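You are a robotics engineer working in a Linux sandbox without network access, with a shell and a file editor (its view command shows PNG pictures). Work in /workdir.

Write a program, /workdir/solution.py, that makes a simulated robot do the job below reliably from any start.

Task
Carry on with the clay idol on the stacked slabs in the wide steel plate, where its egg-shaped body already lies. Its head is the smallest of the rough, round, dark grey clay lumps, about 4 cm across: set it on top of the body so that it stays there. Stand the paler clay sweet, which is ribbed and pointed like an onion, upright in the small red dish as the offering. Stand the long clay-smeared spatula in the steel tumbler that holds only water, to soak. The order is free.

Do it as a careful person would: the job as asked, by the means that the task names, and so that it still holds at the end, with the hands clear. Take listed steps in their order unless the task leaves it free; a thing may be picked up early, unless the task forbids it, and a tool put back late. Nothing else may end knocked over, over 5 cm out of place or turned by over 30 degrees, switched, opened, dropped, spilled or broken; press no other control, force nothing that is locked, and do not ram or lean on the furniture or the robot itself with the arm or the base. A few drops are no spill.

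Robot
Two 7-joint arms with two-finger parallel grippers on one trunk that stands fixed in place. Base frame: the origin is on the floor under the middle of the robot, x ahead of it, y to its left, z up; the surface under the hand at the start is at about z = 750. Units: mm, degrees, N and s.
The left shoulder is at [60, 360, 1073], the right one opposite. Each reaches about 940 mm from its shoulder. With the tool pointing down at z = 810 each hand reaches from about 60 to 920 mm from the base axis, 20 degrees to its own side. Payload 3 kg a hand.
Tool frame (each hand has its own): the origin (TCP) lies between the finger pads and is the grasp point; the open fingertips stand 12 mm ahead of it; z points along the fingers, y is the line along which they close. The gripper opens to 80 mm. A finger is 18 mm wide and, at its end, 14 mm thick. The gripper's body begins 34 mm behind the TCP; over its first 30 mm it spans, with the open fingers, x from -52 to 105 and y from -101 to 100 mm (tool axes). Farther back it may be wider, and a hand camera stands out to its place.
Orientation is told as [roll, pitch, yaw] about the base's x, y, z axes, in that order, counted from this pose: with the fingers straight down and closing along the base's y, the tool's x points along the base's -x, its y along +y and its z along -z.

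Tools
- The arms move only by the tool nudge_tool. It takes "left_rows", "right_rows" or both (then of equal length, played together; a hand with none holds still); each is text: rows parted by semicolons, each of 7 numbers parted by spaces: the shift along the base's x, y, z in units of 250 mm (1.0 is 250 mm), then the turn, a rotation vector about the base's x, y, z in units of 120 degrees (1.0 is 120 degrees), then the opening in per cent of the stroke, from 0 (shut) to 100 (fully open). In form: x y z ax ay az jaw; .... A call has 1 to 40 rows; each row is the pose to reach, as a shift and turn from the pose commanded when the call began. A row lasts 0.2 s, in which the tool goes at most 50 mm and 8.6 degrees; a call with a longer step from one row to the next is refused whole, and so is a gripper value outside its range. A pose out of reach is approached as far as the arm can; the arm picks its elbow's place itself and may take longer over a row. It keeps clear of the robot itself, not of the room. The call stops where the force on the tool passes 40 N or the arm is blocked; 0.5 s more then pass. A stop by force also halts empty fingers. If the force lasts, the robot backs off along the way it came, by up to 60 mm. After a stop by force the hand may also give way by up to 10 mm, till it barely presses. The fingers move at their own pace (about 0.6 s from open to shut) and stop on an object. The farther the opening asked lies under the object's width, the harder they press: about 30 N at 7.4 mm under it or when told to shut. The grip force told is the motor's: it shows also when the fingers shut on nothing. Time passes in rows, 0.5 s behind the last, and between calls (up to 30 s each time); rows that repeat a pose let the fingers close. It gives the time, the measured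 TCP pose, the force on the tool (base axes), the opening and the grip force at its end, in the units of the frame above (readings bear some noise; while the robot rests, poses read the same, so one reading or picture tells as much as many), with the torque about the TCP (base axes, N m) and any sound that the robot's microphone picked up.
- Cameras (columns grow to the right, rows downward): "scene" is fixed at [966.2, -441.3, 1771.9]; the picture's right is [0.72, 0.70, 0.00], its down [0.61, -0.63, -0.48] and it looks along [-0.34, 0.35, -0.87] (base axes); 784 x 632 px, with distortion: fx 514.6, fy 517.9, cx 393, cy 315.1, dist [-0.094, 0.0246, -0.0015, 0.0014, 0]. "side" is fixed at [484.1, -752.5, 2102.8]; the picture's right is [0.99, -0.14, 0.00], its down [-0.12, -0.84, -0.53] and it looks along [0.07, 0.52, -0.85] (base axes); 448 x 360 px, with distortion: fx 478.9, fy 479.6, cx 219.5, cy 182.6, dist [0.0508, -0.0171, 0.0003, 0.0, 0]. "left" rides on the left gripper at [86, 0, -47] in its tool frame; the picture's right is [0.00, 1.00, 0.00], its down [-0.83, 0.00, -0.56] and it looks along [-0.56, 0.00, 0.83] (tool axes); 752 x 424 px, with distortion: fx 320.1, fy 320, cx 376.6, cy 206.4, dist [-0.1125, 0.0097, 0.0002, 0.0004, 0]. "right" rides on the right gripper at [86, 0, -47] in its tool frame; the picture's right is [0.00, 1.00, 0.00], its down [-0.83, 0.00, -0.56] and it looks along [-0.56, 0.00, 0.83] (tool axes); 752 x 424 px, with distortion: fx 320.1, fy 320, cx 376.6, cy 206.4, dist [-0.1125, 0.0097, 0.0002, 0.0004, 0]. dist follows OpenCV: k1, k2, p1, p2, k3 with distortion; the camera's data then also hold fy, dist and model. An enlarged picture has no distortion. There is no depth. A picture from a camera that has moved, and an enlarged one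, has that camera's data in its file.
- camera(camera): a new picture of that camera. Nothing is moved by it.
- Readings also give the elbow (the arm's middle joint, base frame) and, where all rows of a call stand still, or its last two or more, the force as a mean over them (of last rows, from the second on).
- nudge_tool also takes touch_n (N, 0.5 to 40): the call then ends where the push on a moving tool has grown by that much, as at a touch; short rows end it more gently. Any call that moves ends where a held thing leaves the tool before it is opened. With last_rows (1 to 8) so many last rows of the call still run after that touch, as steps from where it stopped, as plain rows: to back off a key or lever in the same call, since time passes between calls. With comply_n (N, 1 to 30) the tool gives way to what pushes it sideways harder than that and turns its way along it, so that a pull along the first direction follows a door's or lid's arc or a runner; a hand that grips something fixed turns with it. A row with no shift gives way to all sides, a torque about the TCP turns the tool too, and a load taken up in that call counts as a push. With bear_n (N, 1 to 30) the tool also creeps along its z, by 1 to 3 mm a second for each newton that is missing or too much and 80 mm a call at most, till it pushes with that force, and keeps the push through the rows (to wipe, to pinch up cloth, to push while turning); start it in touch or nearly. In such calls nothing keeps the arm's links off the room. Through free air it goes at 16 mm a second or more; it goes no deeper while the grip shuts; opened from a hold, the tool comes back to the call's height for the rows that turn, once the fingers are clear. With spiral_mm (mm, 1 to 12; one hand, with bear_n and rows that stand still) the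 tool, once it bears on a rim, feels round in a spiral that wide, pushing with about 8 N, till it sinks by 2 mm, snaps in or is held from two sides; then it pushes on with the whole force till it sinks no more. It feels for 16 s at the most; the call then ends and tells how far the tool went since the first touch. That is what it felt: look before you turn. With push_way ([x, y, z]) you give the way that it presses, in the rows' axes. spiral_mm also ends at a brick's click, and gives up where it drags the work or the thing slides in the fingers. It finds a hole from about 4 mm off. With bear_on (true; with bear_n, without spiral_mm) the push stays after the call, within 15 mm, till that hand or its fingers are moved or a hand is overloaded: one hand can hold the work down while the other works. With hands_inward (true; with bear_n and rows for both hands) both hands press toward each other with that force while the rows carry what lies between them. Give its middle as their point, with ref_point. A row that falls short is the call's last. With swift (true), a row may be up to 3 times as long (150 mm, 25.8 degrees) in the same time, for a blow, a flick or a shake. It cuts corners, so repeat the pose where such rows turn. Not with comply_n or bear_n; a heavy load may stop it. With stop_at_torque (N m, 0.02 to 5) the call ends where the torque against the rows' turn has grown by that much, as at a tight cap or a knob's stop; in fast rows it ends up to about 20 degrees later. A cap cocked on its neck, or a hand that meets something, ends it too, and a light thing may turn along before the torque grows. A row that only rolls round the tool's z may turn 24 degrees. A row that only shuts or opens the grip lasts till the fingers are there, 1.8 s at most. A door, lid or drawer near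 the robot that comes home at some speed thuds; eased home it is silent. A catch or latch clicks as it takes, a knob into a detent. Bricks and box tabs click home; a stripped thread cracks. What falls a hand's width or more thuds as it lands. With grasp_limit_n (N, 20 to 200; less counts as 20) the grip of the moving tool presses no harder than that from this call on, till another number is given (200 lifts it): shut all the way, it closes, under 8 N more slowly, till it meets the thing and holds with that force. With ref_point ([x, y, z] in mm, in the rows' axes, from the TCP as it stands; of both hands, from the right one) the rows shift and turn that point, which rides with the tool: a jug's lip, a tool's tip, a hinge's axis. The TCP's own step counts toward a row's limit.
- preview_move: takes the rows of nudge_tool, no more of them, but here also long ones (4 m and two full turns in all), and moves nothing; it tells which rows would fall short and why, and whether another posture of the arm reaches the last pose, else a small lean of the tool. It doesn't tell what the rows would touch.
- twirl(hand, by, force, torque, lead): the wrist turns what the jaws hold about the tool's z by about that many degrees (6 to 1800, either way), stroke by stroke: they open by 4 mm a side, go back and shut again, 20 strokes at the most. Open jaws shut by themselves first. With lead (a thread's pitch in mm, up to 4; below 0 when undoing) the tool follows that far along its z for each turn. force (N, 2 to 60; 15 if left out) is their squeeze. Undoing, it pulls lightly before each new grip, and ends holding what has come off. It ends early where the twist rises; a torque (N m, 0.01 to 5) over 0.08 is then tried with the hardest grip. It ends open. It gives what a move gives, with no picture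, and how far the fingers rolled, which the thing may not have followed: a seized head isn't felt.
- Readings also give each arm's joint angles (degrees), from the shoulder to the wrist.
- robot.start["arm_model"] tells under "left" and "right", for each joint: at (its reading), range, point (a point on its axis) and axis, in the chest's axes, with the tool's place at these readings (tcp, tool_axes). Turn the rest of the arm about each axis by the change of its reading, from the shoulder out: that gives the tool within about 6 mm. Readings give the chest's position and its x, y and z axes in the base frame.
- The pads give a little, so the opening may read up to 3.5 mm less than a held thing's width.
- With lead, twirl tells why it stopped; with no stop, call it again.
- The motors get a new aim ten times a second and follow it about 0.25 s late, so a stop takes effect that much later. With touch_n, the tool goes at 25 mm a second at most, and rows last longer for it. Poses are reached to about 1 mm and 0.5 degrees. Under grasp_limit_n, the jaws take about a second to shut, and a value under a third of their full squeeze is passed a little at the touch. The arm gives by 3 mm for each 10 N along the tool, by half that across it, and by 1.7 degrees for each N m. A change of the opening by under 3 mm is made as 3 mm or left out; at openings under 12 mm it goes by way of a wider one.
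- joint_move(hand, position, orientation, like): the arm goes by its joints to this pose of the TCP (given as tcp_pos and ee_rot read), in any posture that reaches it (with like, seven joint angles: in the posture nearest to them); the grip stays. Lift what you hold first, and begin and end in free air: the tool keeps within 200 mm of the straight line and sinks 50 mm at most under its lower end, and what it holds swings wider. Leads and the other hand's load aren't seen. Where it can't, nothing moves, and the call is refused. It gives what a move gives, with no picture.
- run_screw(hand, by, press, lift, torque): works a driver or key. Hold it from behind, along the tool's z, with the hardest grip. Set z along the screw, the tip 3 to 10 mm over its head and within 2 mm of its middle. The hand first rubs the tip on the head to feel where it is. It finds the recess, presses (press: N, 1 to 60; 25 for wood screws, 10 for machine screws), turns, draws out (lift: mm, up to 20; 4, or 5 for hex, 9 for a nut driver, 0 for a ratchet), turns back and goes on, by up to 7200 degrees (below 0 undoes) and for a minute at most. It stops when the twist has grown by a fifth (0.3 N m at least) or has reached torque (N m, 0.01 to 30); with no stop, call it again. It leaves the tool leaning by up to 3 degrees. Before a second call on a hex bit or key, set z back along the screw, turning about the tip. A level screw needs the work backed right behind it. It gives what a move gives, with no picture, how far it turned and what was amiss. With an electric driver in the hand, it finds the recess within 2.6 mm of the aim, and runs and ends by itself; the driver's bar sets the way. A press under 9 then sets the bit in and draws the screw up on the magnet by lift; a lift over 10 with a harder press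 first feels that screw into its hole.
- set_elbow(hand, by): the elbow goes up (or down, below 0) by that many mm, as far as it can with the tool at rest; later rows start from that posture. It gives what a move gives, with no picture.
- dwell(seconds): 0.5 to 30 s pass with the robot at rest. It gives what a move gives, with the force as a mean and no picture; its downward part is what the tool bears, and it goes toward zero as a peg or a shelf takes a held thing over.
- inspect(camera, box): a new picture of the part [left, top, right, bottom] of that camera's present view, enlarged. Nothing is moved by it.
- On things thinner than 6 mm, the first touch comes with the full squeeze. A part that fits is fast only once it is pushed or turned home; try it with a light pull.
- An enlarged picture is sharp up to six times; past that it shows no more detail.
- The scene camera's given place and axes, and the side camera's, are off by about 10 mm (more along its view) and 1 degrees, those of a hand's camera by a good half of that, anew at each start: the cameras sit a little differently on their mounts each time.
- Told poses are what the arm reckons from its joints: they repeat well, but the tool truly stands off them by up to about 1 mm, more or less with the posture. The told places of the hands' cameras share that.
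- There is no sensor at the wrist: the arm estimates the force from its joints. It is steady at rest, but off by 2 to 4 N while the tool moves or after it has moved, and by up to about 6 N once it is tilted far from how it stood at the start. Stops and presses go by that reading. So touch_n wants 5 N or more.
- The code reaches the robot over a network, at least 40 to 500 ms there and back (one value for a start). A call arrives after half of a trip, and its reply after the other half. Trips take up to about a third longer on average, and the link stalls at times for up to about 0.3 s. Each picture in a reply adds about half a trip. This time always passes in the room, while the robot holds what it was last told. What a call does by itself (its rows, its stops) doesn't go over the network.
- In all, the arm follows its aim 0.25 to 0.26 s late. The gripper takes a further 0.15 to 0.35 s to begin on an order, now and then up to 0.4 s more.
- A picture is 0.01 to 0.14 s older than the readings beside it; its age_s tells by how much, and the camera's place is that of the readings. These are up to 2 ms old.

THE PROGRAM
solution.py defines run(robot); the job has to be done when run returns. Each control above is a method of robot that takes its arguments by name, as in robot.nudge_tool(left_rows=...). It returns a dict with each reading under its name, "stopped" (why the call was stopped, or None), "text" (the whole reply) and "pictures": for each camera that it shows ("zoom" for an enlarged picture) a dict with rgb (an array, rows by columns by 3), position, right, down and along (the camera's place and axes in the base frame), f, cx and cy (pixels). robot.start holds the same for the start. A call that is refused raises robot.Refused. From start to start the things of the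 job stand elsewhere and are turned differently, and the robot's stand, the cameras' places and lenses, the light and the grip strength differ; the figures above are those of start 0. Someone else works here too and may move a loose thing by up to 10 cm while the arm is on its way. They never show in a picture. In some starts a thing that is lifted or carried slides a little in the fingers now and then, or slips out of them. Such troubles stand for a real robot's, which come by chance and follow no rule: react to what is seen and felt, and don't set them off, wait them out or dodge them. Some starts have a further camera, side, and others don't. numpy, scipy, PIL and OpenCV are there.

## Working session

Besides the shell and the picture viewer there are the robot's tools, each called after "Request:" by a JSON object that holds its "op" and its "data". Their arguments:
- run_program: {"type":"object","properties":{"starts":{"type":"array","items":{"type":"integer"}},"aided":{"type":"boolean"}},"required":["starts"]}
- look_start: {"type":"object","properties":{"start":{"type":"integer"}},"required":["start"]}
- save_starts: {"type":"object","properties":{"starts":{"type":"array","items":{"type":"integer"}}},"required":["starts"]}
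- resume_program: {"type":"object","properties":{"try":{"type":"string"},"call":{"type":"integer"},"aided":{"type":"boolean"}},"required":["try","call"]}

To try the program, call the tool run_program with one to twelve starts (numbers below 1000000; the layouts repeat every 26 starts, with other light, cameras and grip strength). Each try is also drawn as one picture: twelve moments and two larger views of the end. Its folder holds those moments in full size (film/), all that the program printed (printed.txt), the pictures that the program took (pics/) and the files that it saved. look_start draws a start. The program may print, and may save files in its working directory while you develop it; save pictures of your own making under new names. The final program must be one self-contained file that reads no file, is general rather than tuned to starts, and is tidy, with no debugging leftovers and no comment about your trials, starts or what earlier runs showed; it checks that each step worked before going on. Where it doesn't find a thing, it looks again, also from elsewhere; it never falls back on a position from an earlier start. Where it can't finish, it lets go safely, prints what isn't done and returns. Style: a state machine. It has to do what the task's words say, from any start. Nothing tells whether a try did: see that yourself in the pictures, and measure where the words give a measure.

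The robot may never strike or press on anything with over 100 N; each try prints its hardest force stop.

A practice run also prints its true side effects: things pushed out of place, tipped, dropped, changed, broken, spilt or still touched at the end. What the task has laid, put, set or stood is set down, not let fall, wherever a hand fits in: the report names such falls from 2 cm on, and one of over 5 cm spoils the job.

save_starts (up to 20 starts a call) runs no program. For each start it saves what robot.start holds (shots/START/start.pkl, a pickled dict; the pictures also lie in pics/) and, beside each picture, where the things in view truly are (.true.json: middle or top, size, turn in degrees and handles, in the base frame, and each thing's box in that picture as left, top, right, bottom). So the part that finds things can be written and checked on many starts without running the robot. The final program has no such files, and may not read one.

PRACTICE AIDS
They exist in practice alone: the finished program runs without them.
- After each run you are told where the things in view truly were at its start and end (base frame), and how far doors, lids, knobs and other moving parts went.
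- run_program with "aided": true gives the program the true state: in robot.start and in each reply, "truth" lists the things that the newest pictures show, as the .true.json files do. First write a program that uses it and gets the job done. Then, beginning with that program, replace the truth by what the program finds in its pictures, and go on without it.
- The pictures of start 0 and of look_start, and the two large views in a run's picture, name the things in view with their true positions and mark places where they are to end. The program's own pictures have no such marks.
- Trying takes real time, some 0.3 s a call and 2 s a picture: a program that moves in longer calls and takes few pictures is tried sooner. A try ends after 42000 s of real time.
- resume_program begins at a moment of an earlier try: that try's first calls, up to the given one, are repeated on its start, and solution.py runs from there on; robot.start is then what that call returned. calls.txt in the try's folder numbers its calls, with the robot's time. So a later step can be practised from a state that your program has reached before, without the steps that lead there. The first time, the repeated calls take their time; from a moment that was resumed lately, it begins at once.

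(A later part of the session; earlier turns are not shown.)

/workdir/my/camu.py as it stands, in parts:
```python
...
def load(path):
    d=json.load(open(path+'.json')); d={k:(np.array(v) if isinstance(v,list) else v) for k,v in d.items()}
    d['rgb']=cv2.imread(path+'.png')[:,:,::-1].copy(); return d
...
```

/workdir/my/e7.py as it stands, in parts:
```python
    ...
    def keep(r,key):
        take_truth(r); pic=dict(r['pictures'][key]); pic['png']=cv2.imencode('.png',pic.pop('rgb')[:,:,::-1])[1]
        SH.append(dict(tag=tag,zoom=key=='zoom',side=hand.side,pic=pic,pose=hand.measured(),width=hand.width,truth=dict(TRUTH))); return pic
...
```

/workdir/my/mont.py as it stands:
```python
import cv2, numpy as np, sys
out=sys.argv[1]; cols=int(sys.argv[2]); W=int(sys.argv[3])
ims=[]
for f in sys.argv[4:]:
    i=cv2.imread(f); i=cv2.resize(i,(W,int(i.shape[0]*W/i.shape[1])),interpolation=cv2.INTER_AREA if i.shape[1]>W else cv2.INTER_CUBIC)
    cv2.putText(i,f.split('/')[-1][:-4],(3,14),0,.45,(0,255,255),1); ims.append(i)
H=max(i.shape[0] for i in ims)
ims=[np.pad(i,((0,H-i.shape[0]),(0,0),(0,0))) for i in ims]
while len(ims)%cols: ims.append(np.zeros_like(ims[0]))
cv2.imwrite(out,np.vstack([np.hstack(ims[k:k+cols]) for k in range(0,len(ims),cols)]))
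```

View /workdir/start0/pics/000_scene.png

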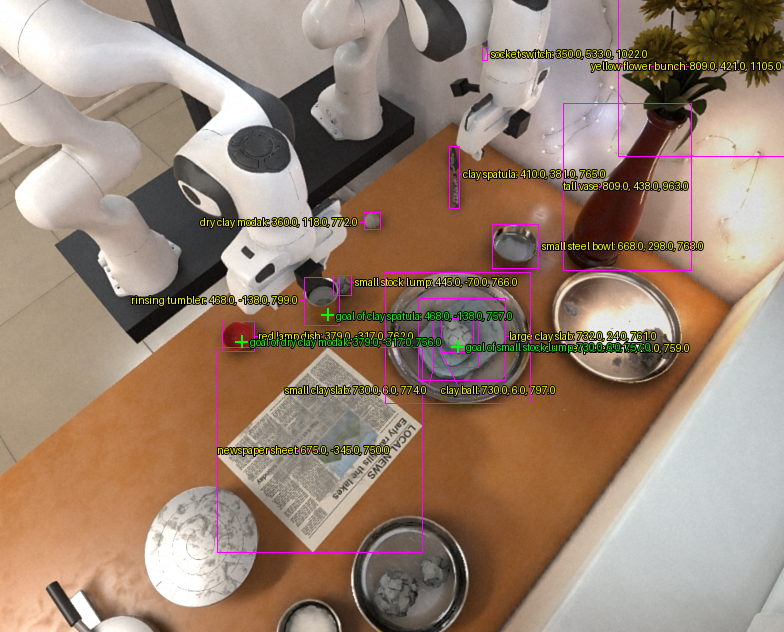

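```bash
cd /workdir; python my/mont.py my/a.png 2 752 runs/009_start4/pics/003_left.png runs/009_start4/pics/006_right.png runs/009_start0/pics/003_left.png runs/009_start0/pics/006_right.png runs/009_start8/pics/003_left.png runs/009_start8/pics/006_right.png; cat my/summ2.py; python my/summ2.py 0 26
```

```text
import pickle, json, glob, numpy as np, sys
for s in range(int(sys.argv[1]),int(sys.argv[2])):
    d=pickle.load(open(f'shots/{s}/start.pkl','rb'))
    T={}
    for f in glob.glob(f'shots/{s}/pics/*.true.json'):
        for t in json.load(open(f))['things']: T[t['name']]=t
    def c(n):
        t=T.get(n)
        if t is None: return '-'
        p=t.get('centre',t.get('top'))
        return '%d,%d'%(p[0],p[1])+(',y%d'%t['yaw'] if n=='clay spatula' else '')
    print(s,len(d['pictures']), 'lump',c('small stock lump'),'ball',c('clay ball'),'modak',c('dry clay modak'),'spat',c('clay spatula'),'tumb',c('rinsing tumbler'),'dish',c('red diya'), 'cam',d['pictures']['scene']['position'].astype(int))
0 4 lump 445,-70 ball 730,6 modak 360,118 spat 410,381,y133 tumb 468,-138 dish 379,-317 cam [ 966 -441 1771]
1 4 lump 445,-20 ball 730,56 modak 350,-45 spat 349,208,y-95 tumb 408,-139 dish 487,-474 cam [1017 -644 1620]
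2 4 lump 445,-70 ball 730,6 modak 406,103 spat 340,412,y-128 tumb 375,-152 dish 400,-456 cam [ 540 -867 1508]
3 4 lump 445,30 ball 730,106 modak 491,106 spat 411,398,y147 tumb 419,-204 dish 406,-360 cam [ 935 -880 1879]
4 4 lump 395,-70 ball 680,6 modak 455,96 spat 279,169,y104 tumb 407,-264 dish 366,-562 cam [1036 -688 1589]
5 4 lump 445,-20 ball 730,56 modak 360,130 spat 484,283,y-90 tumb 388,-95 dish 470,-356 cam [  291 -1091  1703]
6 4 lump 445,-70 ball 730,6 modak 279,-15 spat 447,397,y146 tumb 299,-345 dish 494,-397 cam [ 767 -769 1597]
7 4 lump 445,-70 ball 730,6 modak 364,281 spat 467,386,y72 tumb 295,-66 dish 481,-225 cam [ 628 -880 2022]
8 4 lump 395,-20 ball 680,56 modak 392,38 spat 448,488,y-110 tumb 383,-99 dish 428,-433 cam [1060 -288 1777]
9 4 lump 395,-20 ball 680,56 modak 344,276 spat 397,477,y97 tumb 304,-22 dish 331,-155 cam [ 935 -374 1772]
10 4 lump 445,30 ball 730,106 modak 288,193 spat 444,421,y-18 tumb 366,-70 dish 422,-448 cam [1098   37 1827]
11 4 lump 445,-70 ball 730,6 modak 352,108 spat 417,299,y141 tumb 495,-137 dish 390,-527 cam [  306 -1387  2154]
12 4 lump 445,-70 ball 730,6 modak 284,-116 spat 469,200,y-110 tumb 382,21 dish 466,-318 cam [ 798 -851 1470]
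13 4 lump 445,-70 ball 730,6 modak 367,284 spat 473,278,y104 tumb 416,-176 dish 421,-417 cam [ 965 -762 1461]
14 4 lump 445,-70 ball 730,6 modak 344,196 spat 490,309,y-179 tumb 452,-232 dish 481,-379 cam [ 959 -472 1741]
15 4 lump 445,30 ball 730,106 modak 310,251 spat 401,514,y-101 tumb 292,-234 dish 418,-254 cam [ 228 -753 1473]
16 4 lump 395,-20 ball 680,56 modak 367,206 spat 300,483,y-49 tumb 273,-13 dish 393,-407 cam [1039 -105 1801]
17 4 lump 445,30 ball 730,106 modak 429,112 spat 491,415,y-102 tumb 342,72 dish 312,-290 cam [ 500 -787 1527]
18 4 lump 445,-70 ball 730,6 modak 325,224 spat 454,339,y49 tumb 431,-2 dish 449,-487 cam [  552 -1168  1707]
19 4 lump 445,-70 ball 730,6 modak 464,78 spat 471,301,y-76 tumb 354,-26 dish 407,-480 cam [  36 -769 1454]
20 4 lump 445,-70 ball 730,6 modak 497,246 spat 337,237,y169 tumb 460,3 dish 397,-313 cam [1108 -633 1484]
21 4 lump 445,-70 ball 730,6 modak 307,186 spat 354,365,y-155 tumb 379,-68 dish 391,-183 cam [ 389 -854 1521]
22 4 lump 395,-20 ball 680,56 modak 289,108 spat 276,251,y107 tumb 342,-149 dish 357,-429 cam [ 467 -911 1459]
23 4 lump 445,-20 ball 730,56 modak 315,72 spat 435,288,y-27 tumb 354,-358 dish 290,-162 cam [  303 -1064  1814]
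24 4 lump 445,-70 ball 730,6 modak 306,169 spat 336,401,y-143 tumb 332,-124 dish 416,-300 cam [ 181 -807 1504]
25 4 lump 395,-20 ball 680,56 modak 374,196 spat 434,412,y-39 tumb 399,-185 dish 425,-471 cam [ 376 -761 1623]
```

View /workdir/my/a.png

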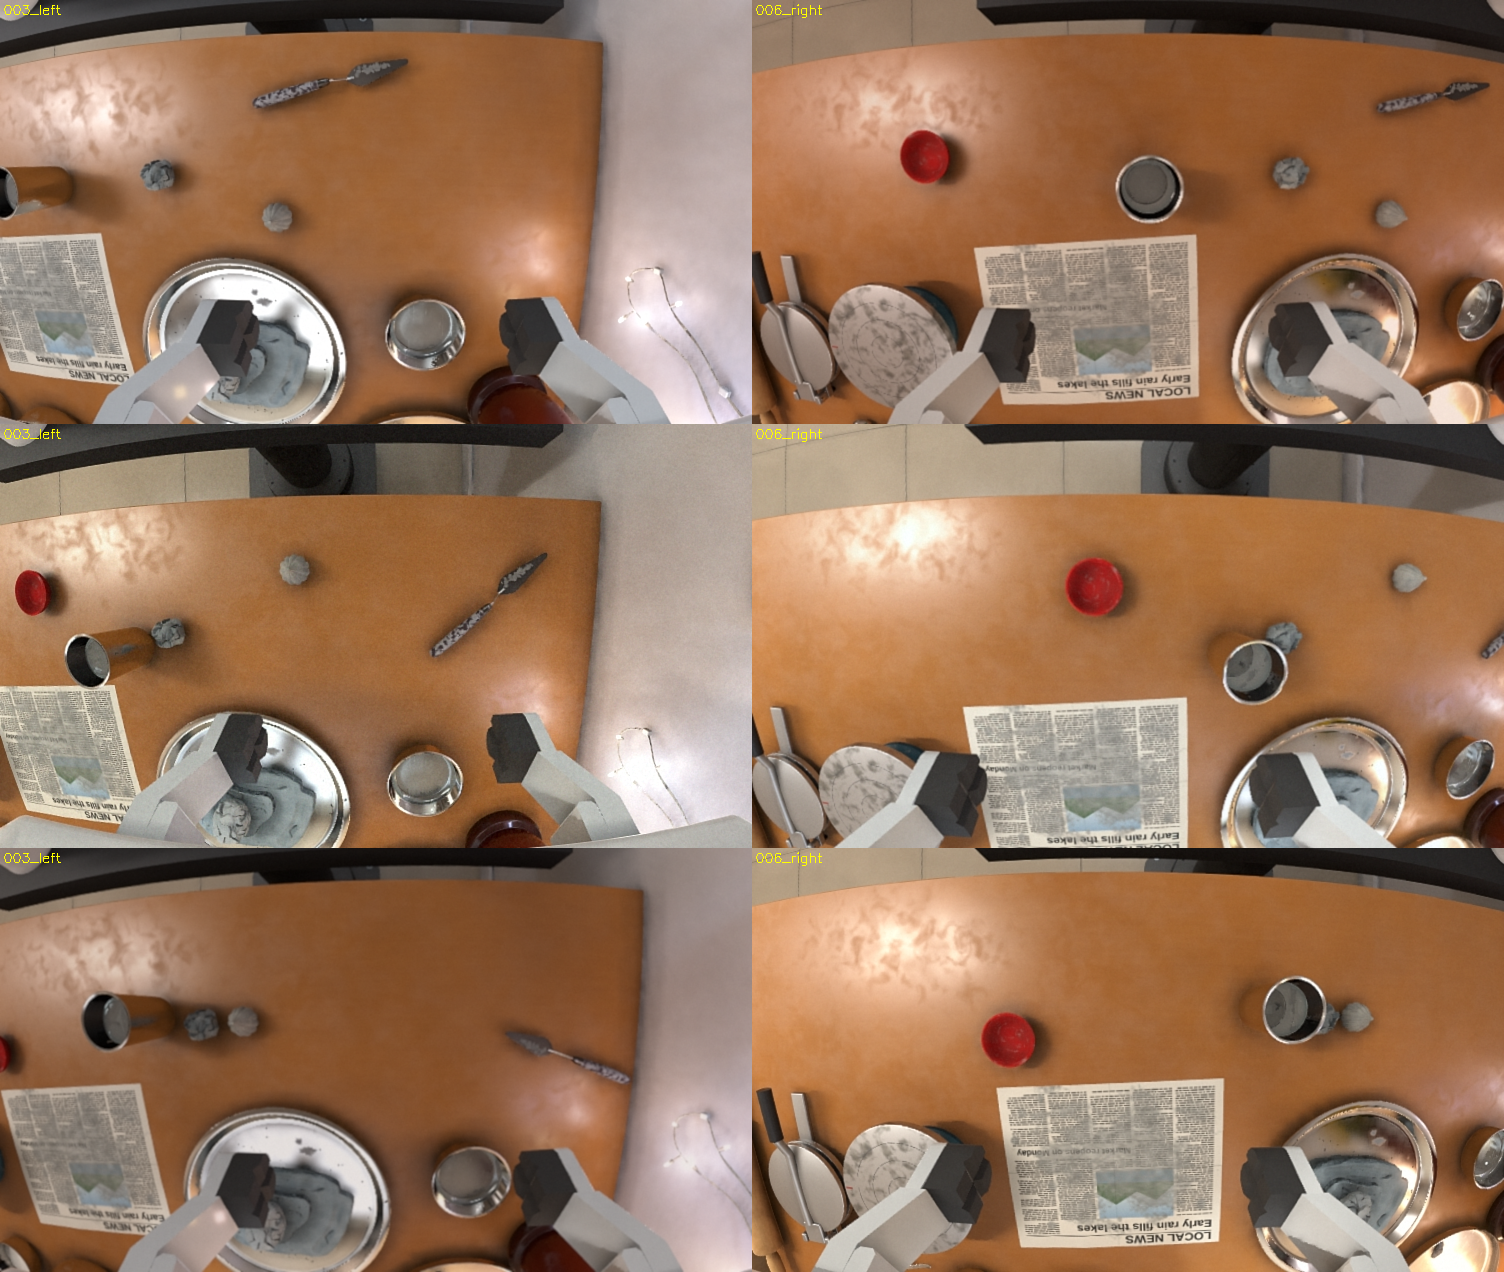

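```bash
cd /workdir; cat > my/sh.py <<'E'
import pickle, cv2, numpy as np, sys
def shots(run):
    S=pickle.load(open(f'/workdir/runs/{run}/shots.pkl','rb'))
    for s in S: s['pic']['rgb']=cv2.imdecode(s['pic']['png'],1)[:,:,::-1].copy()
    return S
def sheet(ims,cols,W,out='/workdir/my/a.png',labels=None):
    o=[]
    for k,i in enumerate(ims):
        i=np.ascontiguousarray(i)
        if i.dtype!=np.uint8: i=np.clip(i*(255 if i.max()<=1.01 else 1),0,255).astype(np.uint8)
        if i.ndim==2: i=np.dstack([i]*3)
        i=cv2.resize(i[:,:,::-1],(W,int(i.shape[0]*W/i.shape[1])),interpolation=cv2.INTER_AREA if i.shape[1]>W else cv2.INTER_CUBIC)
        if labels: cv2.putText(i,str(labels[k]),(3,14),0,.45,(0,255,255),1)
        o.append(i)
    H=max(i.shape[0] for i in o); o=[np.pad(i,((0,H-i.shape[0]),(0,0),(0,0))) for i in o]
    while len(o)%cols: o.append(np.zeros_like(o[0]))
    cv2.imwrite(out,np.vstack([np.hstack(o[k:k+cols]) for k in range(0,len(o),cols)]))
if __name__=='__main__':
    S=shots(sys.argv[1]); S=[s for s in S if len(sys.argv)<5 or any(t in s['tag'] for t in sys.argv[4:])]
    sheet([s['pic']['rgb'] for s in S],int(sys.argv[2]),int(sys.argv[3]),labels=[s['tag'] for s in S])
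E
python my/sh.py 009_start4 4 470 head body done0 done1
```

```text
(no output)
```

View /workdir/my/a.png

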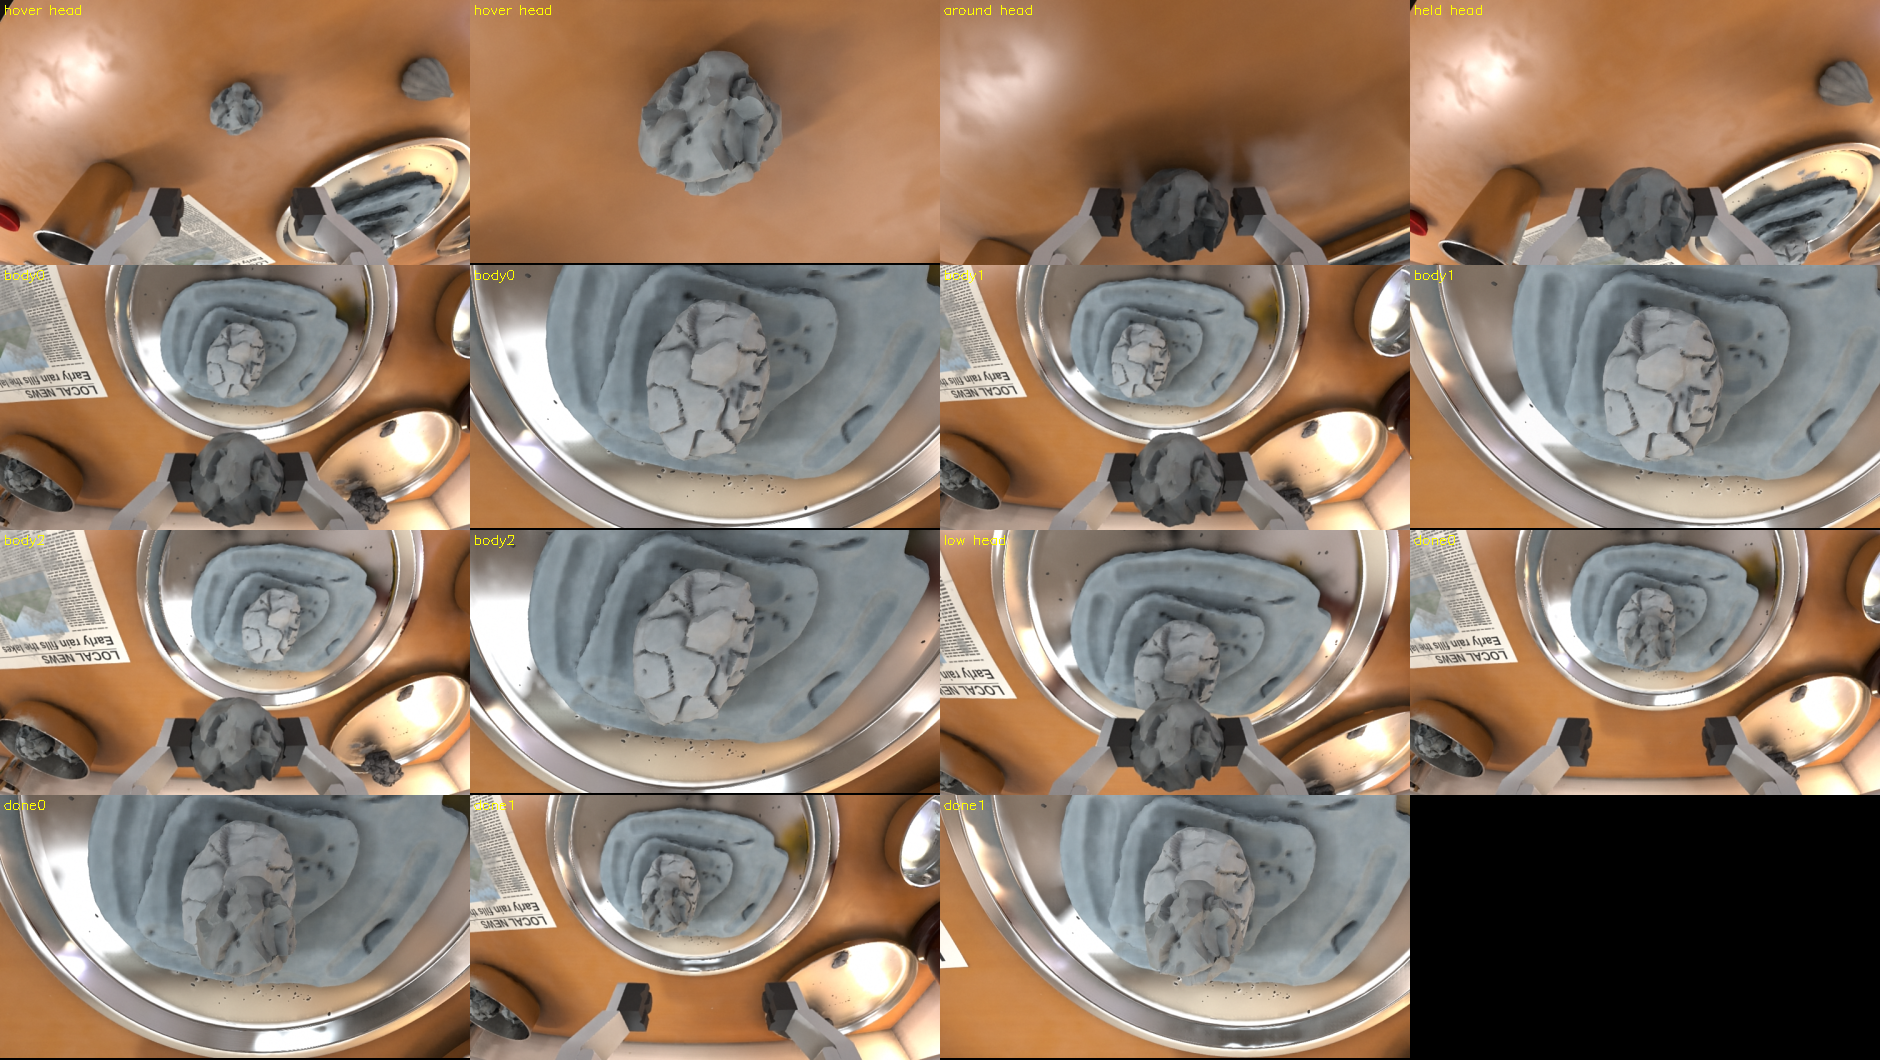

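```bash
cd /workdir; python my/sh.py 009_start4 4 470 sweet dish spat final
```

```text
(no output)
```

View /workdir/my/a.png

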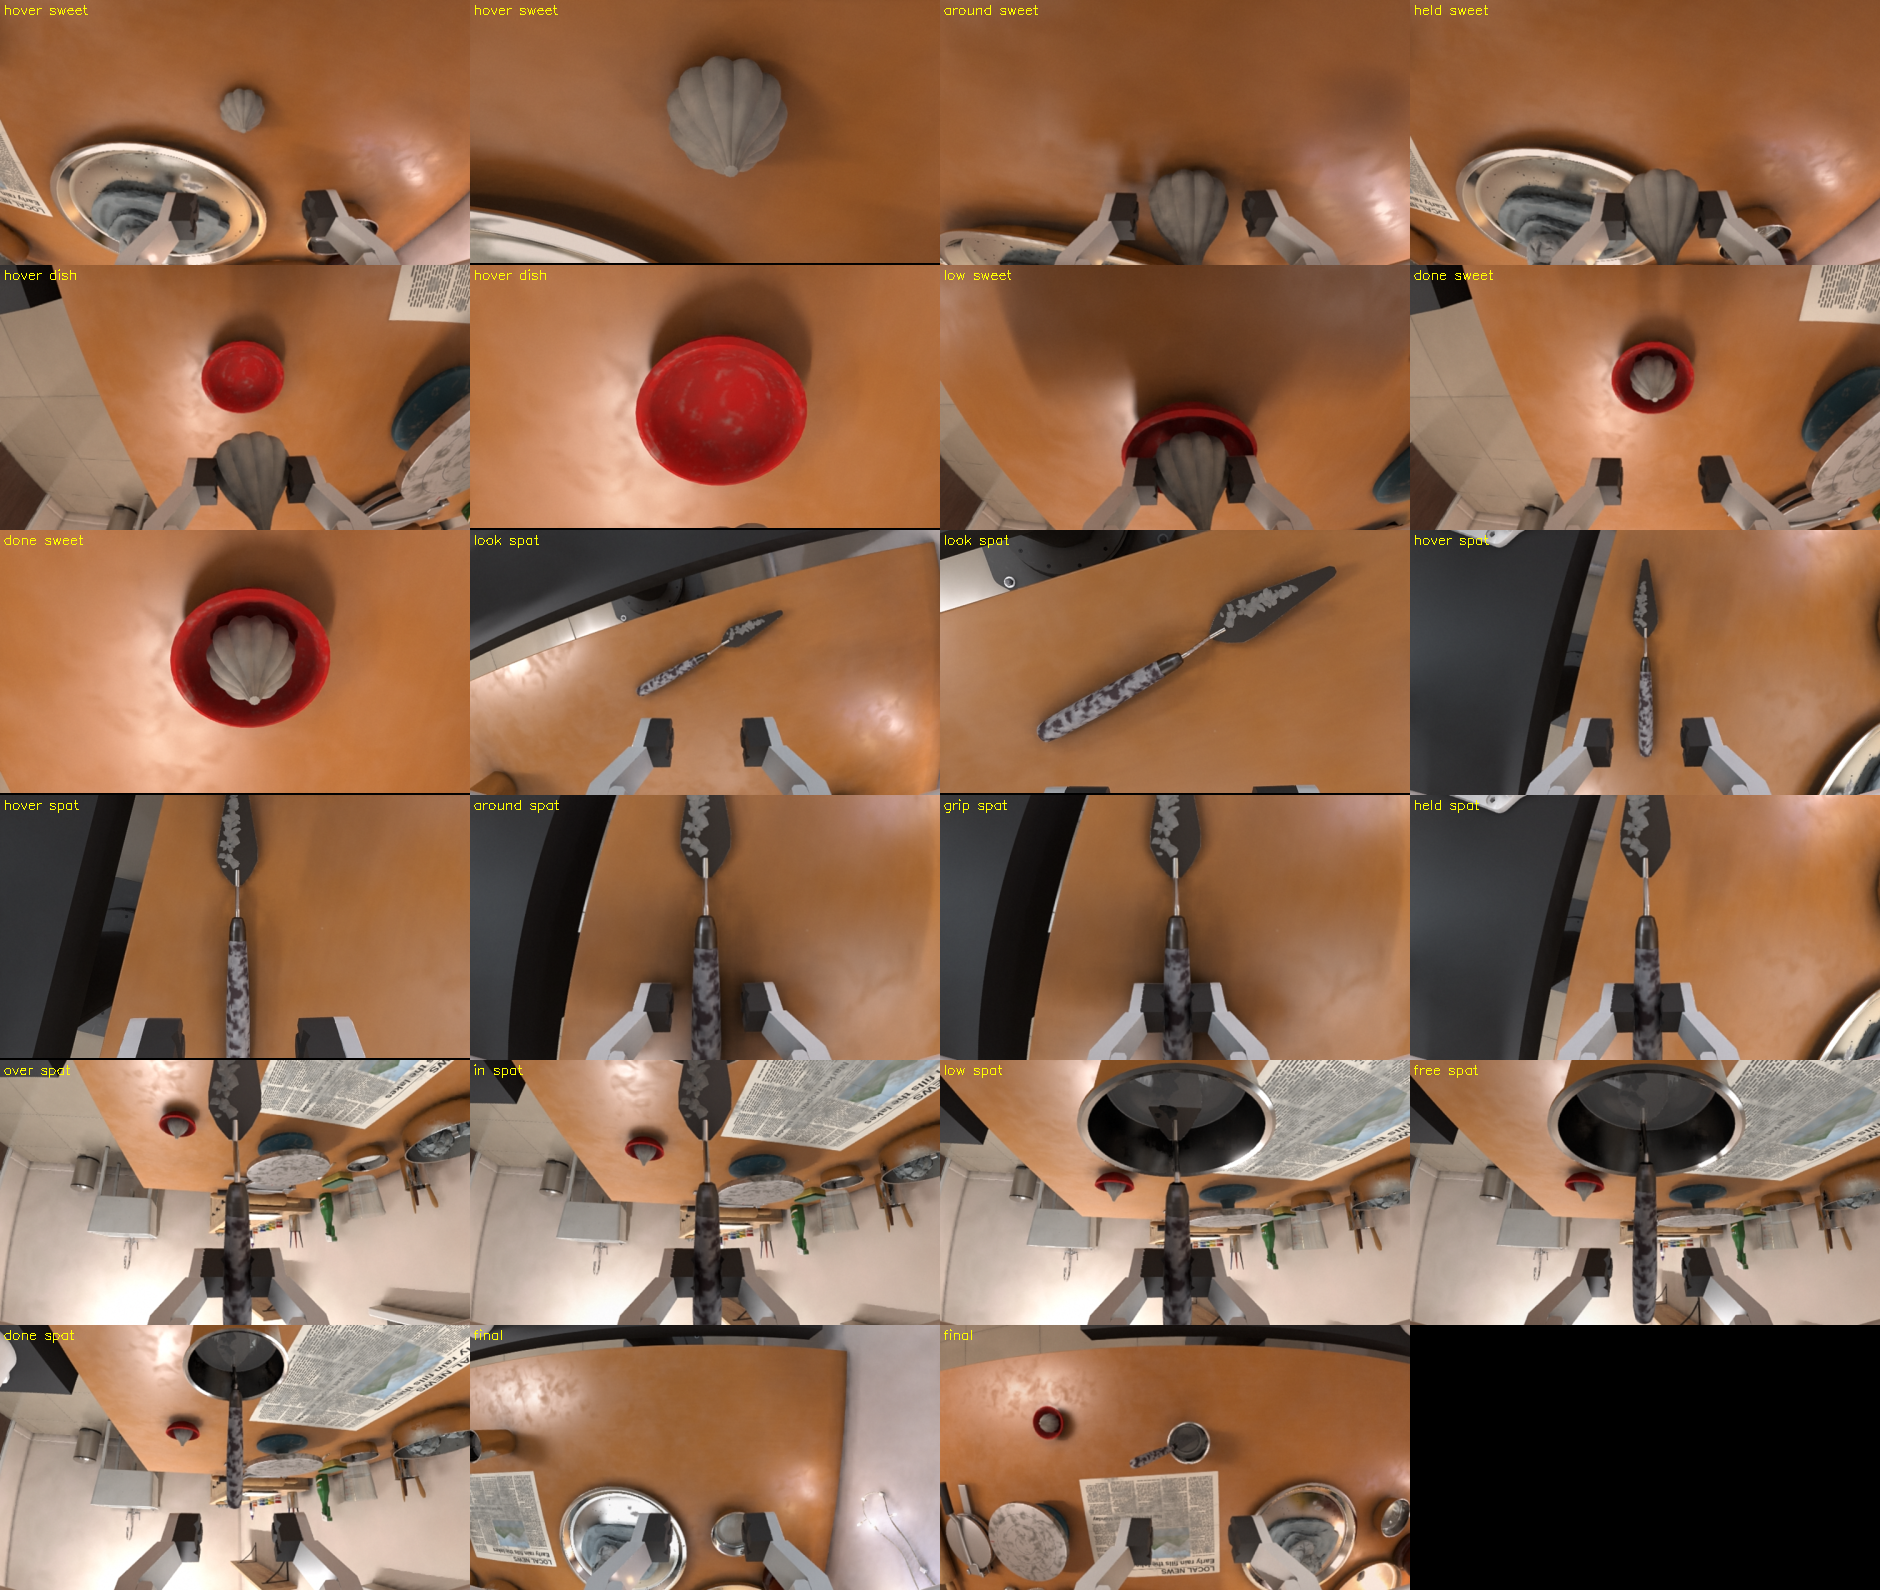

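```bash
cd /workdir; python - <<'E'
import sys; sys.path.insert(0,'my')
from sh import *
import pickle
ims=[];L=[]
for s in (0,1,2,3):
    d=pickle.load(open(f'shots/{s}/start.pkl','rb'))
    for side in('left','right'):
        p=d['pictures'][side]; ims.append(p['rgb'][260:424,130:630]); L.append(f'{s}{side} f{p["f"]} cx{p["cx"]} cy{p["cy"]}')
sheet(ims,2,900,labels=L)
P=[]
for s in range(40):
    d=pickle.load(open(f'shots/{s}/start.pkl','rb')); P.append([*d['left_tcp_pos'],*d['right_tcp_pos'],*d['left_ee_rot'],d['left_width'],d['pictures']['left']['f'],d['pictures']['left']['cx'],d['pictures']['left']['cy'],d['pictures']['left']['dist'][0]])
P=np.array(P); print(P.min(0),P.max(0)); print(d['pictures']['left'].keys())
import json
for t in json.load(open('shots/0/pics/000_scene.true.json'))['things']: print({k:v for k,v in t.items() if k!='box'})
E
```

```text
[ 4.5890e+02  1.3480e+02  1.0609e+03  4.4130e+02 -3.5190e+02  1.0619e+03
 -2.0000e-01 -1.0000e-01 -1.0000e-01  7.9900e+01  3.2010e+02  3.7660e+02
  2.0640e+02 -1.1250e-01] [ 6.7890e+02  4.0260e+02  1.1690e+03  6.2450e+02 -7.4200e+01  1.1689e+03
  1.0000e-01  1.0000e-01  2.0000e-01  8.0200e+01  3.2010e+02  3.7660e+02
  2.0640e+02 -1.1250e-01]
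dict_keys(['position', 'right', 'down', 'along', 'f', 'cx', 'cy', 'fy', 'dist', 'model', 'age_s', 'rgb'])
{'name': 'small stock lump', 'centre': [445.0, -70.0, 766.0], 'corners': [[465.0, -82.0, 771.0], [456.0, -50.0, 769.0], [425.0, -56.0, 766.0], [438.0, -91.0, 772.0]], 'top_z': 785.0}
{'name': 'clay ball', 'centre': [730.0, 6.0, 797.0], 'corners': [[760.0, 19.0, 794.0], [700.0, 28.0, 794.0], [697.0, -6.0, 799.0], [766.0, -12.0, 799.0]], 'top_z': 817.0}
{'name': 'dry clay modak', 'centre': [360.0, 118.0, 772.0], 'size': [39.0, 39.0, 45.0], 'yaw': 121.0, 'tilt': 0, 'foot_top_z': [750.0, 795.0]}
{'name': 'red diya', 'top': [379.0, -317.0, 756.0], 'size': [35.0, 35.0], 'yaw': 121.0}
{'name': 'clay spatula', 'centre': [410.0, 381.0, 765.0], 'size': [207.0, 27.0, 40.0], 'yaw': 133.0, 'tilt': 13, 'foot_top_z': [723.0, 807.0]}
{'name': 'rinsing tumbler', 'centre': [468.0, -138.0, 799.0], 'size': [70.0, 68.0, 98.0], 'yaw': -2.0, 'tilt': 0, 'foot_top_z': [750.0, 848.0]}
{'name': 'yellow flower bunch', 'centre': [809.0, 421.0, 1105.0], 'size': [203.0, 241.0, 686.0], 'yaw': -90.0, 'tilt': 1, 'foot_top_z': [761.0, 1449.0]}
{'name': 'small steel bowl', 'centre': [668.0, 298.0, 768.0], 'size': [108.0, 105.0, 37.0], 'yaw': -90.0, 'tilt': 0, 'foot_top_z': [750.0, 787.0]}
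{'name': 'string lights lead', 'centre': [428.0, 535.0, 1170.0], 'corners': [[463.0, 548.0, 1060.0], [463.0, 548.0, 1051.0], [348.0, 522.0, 1146.0], [348.0, 522.0, 1146.0]], 'top_z': 1365.0}
{'name': 'tall vase', 'centre': [809.0, 438.0, 963.0], 'size': [132.0, 132.0, 427.0], 'yaw': -90.0, 'tilt': 0, 'foot_top_z': [750.0, 1177.0]}
{'name': 'newspaper sheet', 'centre': [675.0, -345.0, 750.0], 'corners': [[818.0, -498.0, 750.0], [801.0, -178.0, 751.0], [532.0, -192.0, 750.0], [549.0, -512.0, 751.0]], 'top_z': 752.0, 'own_corners': [[532.0, -192.0, 750.0], [549.0, -512.0, 751.0], [818.0, -498.0, 750.0], [801.0, -178.0, 751.0]], 'lies_open': 1.0}
{'name': 'red lamp dish', 'centre': [379.0, -317.0, 762.0], 'size': [72.0, 68.0, 24.0], 'yaw': 121.0, 'tilt': 0, 'foot_top_z': [750.0, 774.0]}
{'name': 'socket switch', 'centre': [350.0, 533.0, 1022.0], 'handles': [[350.0, 528.0, 1034.0]], 'moves': 'turns', 'axis': [1.0, 0.0, 0.0], 'pivot': [350.0, 535.0, 1022.0], 'now': 8.0, 'shut_open': [-8.0, 8.0]}
{'name': 'small clay slab', 'centre': [730.0, 6.0, 774.0], 'corners': [[771.0, 30.0, 779.0], [700.0, 66.0, 777.0], [684.0, -15.0, 778.0], [754.0, -52.0, 775.0]], 'top_z': 782.0}
{'name': 'large clay slab', 'centre': [732.0, 24.0, 761.0], 'corners': [[801.0, 91.0, 758.0], [697.0, 124.0, 758.0], [670.0, -50.0, 762.0], [768.0, -70.0, 758.0]], 'top_z': 770.0}
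{'name': 'wide steel plate', 'centre': [721.0, 26.0, 759.0], 'size': [320.0, 320.0, 19.0], 'yaw': -90.0, 'tilt': 0, 'foot_top_z': [750.0, 769.0]}
```

View /workdir/my/a.png

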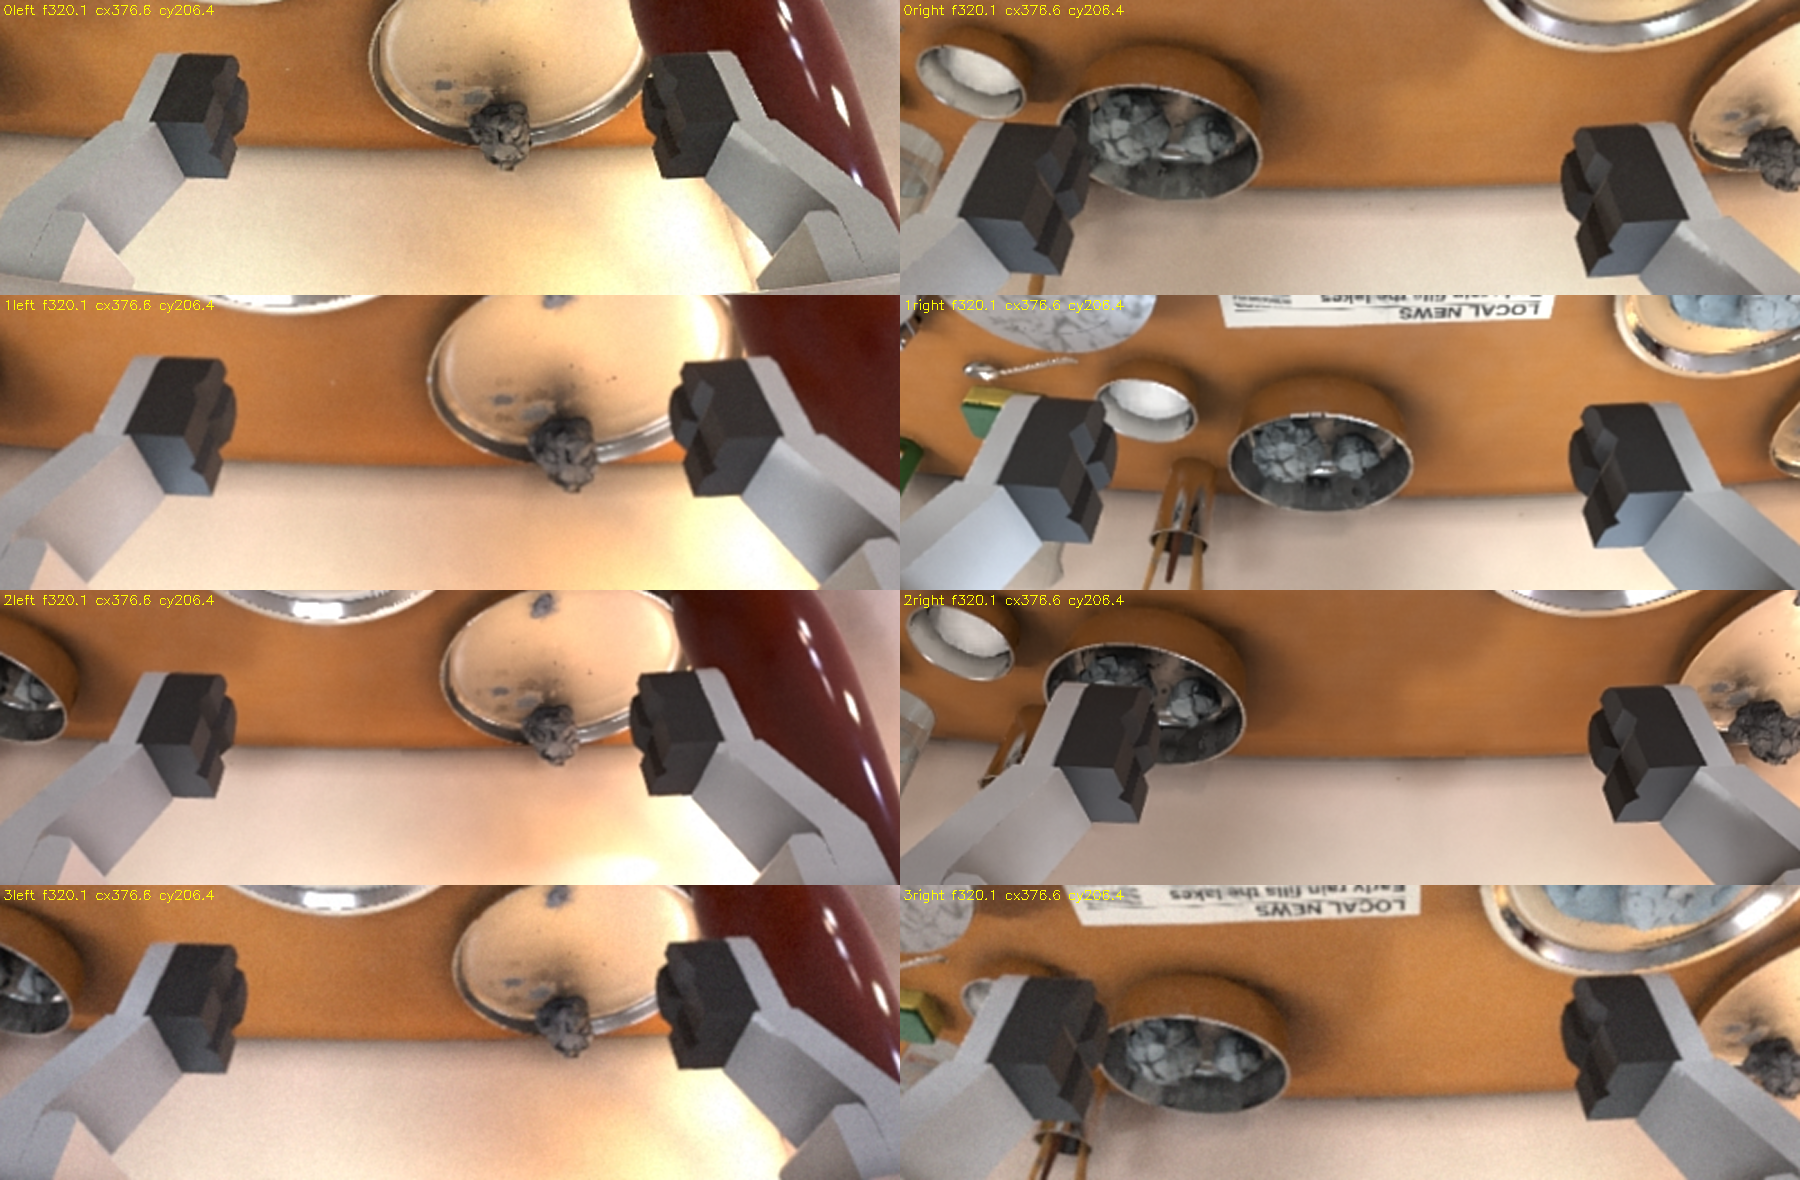

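```bash
cd /workdir; cat > my/ba.py <<'E'
import sys; sys.path.insert(0,'/workdir/my')
from sh import *
from scipy.spatial.transform import Rotation as Rot
from scipy.optimize import least_squares
def rays(p,uv):
    K=np.array([[p['f'],0,p['cx']],[0,p.get('fy',p['f']),p['cy']],[0,0,1]])
    n=cv2.undistortPointsIter(np.array(uv,float).reshape(-1,1,2),K,np.array(p.get('dist',np.zeros(5)),float),None,None,(3,30,1e-6))[:,0]
    d=n[:,:1]*p['right']+n[:,1:]*p['down']+p['along']; return d/np.linalg.norm(d,axis=1,keepdims=True)
def calib(S,verbose=True):
    sift=cv2.SIFT_create(contrastThreshold=.02); F=[]
    for s in S:
        g=cv2.cvtColor(s['pic']['rgb'],cv2.COLOR_RGB2GRAY); k,d=sift.detectAndCompute(g,None)
        F.append((rays(s['pic'],[x.pt for x in k]) if len(k) else None,d))
    M=[]
    for i in range(len(S)):
        for j in range(i):
            b=S[i]['pic']['position']-S[j]['pic']['position']
            if np.linalg.norm(b)<25 or F[i][1] is None or F[j][1] is None or len(F[j][1])<2: continue
            m=[(a.queryIdx,a.trainIdx) for a,c in cv2.BFMatcher().knnMatch(F[i][1],F[j][1],k=2) if a.distance<.7*c.distance]
            for a,c in m: M.append((i,j,*F[i][0][a],*F[j][0][c]))
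    M=np.array(M); I,J=M[:,0].astype(int),M[:,1].astype(int)
    A=np.array([s['pose'][1] for s in S]); P=np.array([s['pic']['position'] for s in S])
    a=np.einsum('nji,nj->ni',A[I],M[:,2:5]); b=np.einsum('nji,nj->ni',A[J],M[:,5:8])
    def tri(x):
        R=Rot.from_rotvec(x[3:],degrees=True).as_matrix()
        u=np.einsum('nij,nj->ni',A[I],a@R.T); v=np.einsum('nij,nj->ni',A[J],b@R.T)
        p=P[I]+A[I]@x[:3]; q=P[J]+A[J]@x[:3]; n=np.cross(u,v); nn=np.linalg.norm(n,axis=1)+1e-9
        t=np.einsum('ni,ni->n',np.cross(q-p,v),n)/nn**2; t2=np.einsum('ni,ni->n',np.cross(q-p,u),n)/nn**2
        return np.einsum('ni,ni->n',q-p,n)/nn, t,t2,p+u*t[:,None],nn
    e,t,t2,X,nn=tri(np.zeros(6)); keep=(np.abs(e)<25)&(t>110)&(t2>110)&(t<800)&(t2<800)&(nn>.08)&(X[:,2]>700)&(X[:,2]<880)
    sc=320/np.hypot(t,t2)
    x=np.zeros(6)
    for f in (3,1,.4): x=least_squares(lambda x:(tri(x)[0]*sc)[keep],x,loss='cauchy',f_scale=f).x
    r=(tri(x)[0]*sc)[keep]; X=tri(x)[3][keep]
    if verbose: print(len(S),keep.sum(),'inl',(abs(r)<1).sum(),'med',np.median(abs(r)).round(2),x.round(2),'z mode',np.round(np.median(X[(abs(r)<1)&(abs(X[:,2]-750)<6),2]),1))
    return x
if __name__=='__main__':
  for run in sys.argv[1:]:
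    S=shots(run)
    for side in('left','right'):
        print(run,side,end=' '); calib([s for s in S if s['side']==side and not s['zoom']])
E
python my/ba.py 009_start0 009_start4 009_start8
```

```text
009_start0 left 21 2385 inl 2165 med 0.21 [  4.47   0.51 -13.96   0.07   0.03   0.43] z mode 749.5
009_start0 right Traceback (most recent call last):
  File "/workdir/my/ba.py", line 41, in <module>
    print(run,side,end=' '); calib([s for s in S if s['side']==side and not s['zoom']])
                             ~~~~~^^^^^^^^^^^^^^^^^^^^^^^^^^^^^^^^^^^^^^^^^^^^^^^^^^^^^
  File "/workdir/my/ba.py", line 21, in calib
    M=np.array(M); I,J=M[:,0].astype(int),M[:,1].astype(int)
                       ~^^^^^
IndexError: too many indices for array: array is 1-dimensional, but 2 were indexed
```

```bash
cd /workdir; python - <<'E'
import sys; sys.path.insert(0,'my')
from ba import *
for run in ('009_start0','009_start4','009_start8'):
    S=shots(run)
    for side in('left','right'):
        T=[s for s in S if s['side']==side and not s['zoom']]
        if len(T)>3: print(run,side,end=' '); calib(T)
        s=T[0]; print('   told lens',np.round(s['pose'][1].T@(s['pic']['position']-s['pose'][0]),1), np.round(s['pose'][1].T@s['pic']['along'],3))
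E
```

```text
009_start0 left 21 2385 inl 2165 med 0.21 [  4.47   0.51 -13.96   0.07   0.03   0.43] z mode 749.5
   told lens [ 84.9  -0.8 -47.8] [-0.562  0.     0.827]
   told lens [ 84.8   0.8 -48.2] [-0.559 -0.     0.829]
009_start4 left 21 3952 inl 3724 med 0.17 [-1.1  -1.57 -6.56 -0.43  0.33  0.22] z mode 750.8
   told lens [ 84.7  -0.  -47.7] [-0.561 -0.001  0.828]
009_start4 right 8 27 inl 22 med 0.32 [ -1.86  -2.05 -17.47   0.32   0.33   1.54] z mode 755.1
   told lens [ 85.2   0.5 -48. ] [-0.554  0.     0.832]
   told lens [ 85.4  -1.  -47.5] [-0.563  0.     0.826]
009_start8 right 7 79 inl 77 med 0.18 [-4.0310e+01 -2.5769e+02  1.5039e+02 -2.3000e-01 -4.6000e-01  3.0000e-02] z mode nan
   told lens [ 84.9   0.1 -47.4] [-0.561 -0.001  0.828]
numpy/_core/fromnumeric.py:3860: RuntimeWarning: Mean of empty slice.
  return _methods._mean(a, axis=axis, dtype=dtype,
numpy/_core/_methods.py:144: RuntimeWarning: invalid value encountered in scalar divide
  ret = ret.dtype.type(ret / rcount)
```

```bash
cd /workdir; cat > my/t1.py <<'E'
import sys; sys.path.insert(0,'/workdir/my')
from sh import *
def layers(rgb):
    c=cv2.GaussianBlur(rgb.astype(np.float32),(0,0),1)+6
    r,g,b=c.transpose(2,0,1); rg=np.log(r/g); gb=np.log(g/b)
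    m=(rg>.2)&(rg<.8)&(gb>.3)&(r>60)
    t=np.median((rg+gb)[m]); R=np.median(r[m])
    grey=np.clip((.6-(rg+gb)/t)/.3,0,1); glare=np.clip((r/R-1.1)/.2,0,1)
    red=np.clip((rg-gb-.25)/.3,0,1)
    return np.dstack([red,grey*(1-glare),grey*glare]),t,R,np.median(rg[m]),np.median(gb[m])
ims=[];L=[]
for run,tags in(('009_start4',('survey','hover sweet','hover head','around head','done sweet','hover spat')),('009_start8',('survey',)),('009_start0',('survey',))):
    for s in shots(run):
        if s['tag'] in tags and not s['zoom']:
            l,*st=layers(s['pic']['rgb']); ims+=[s['pic']['rgb'],l]; L+=[s['tag'],str(np.round(st,2))]
sheet(ims,4,470,labels=L)
E
python my/t1.py
```

```text
(no output)
```

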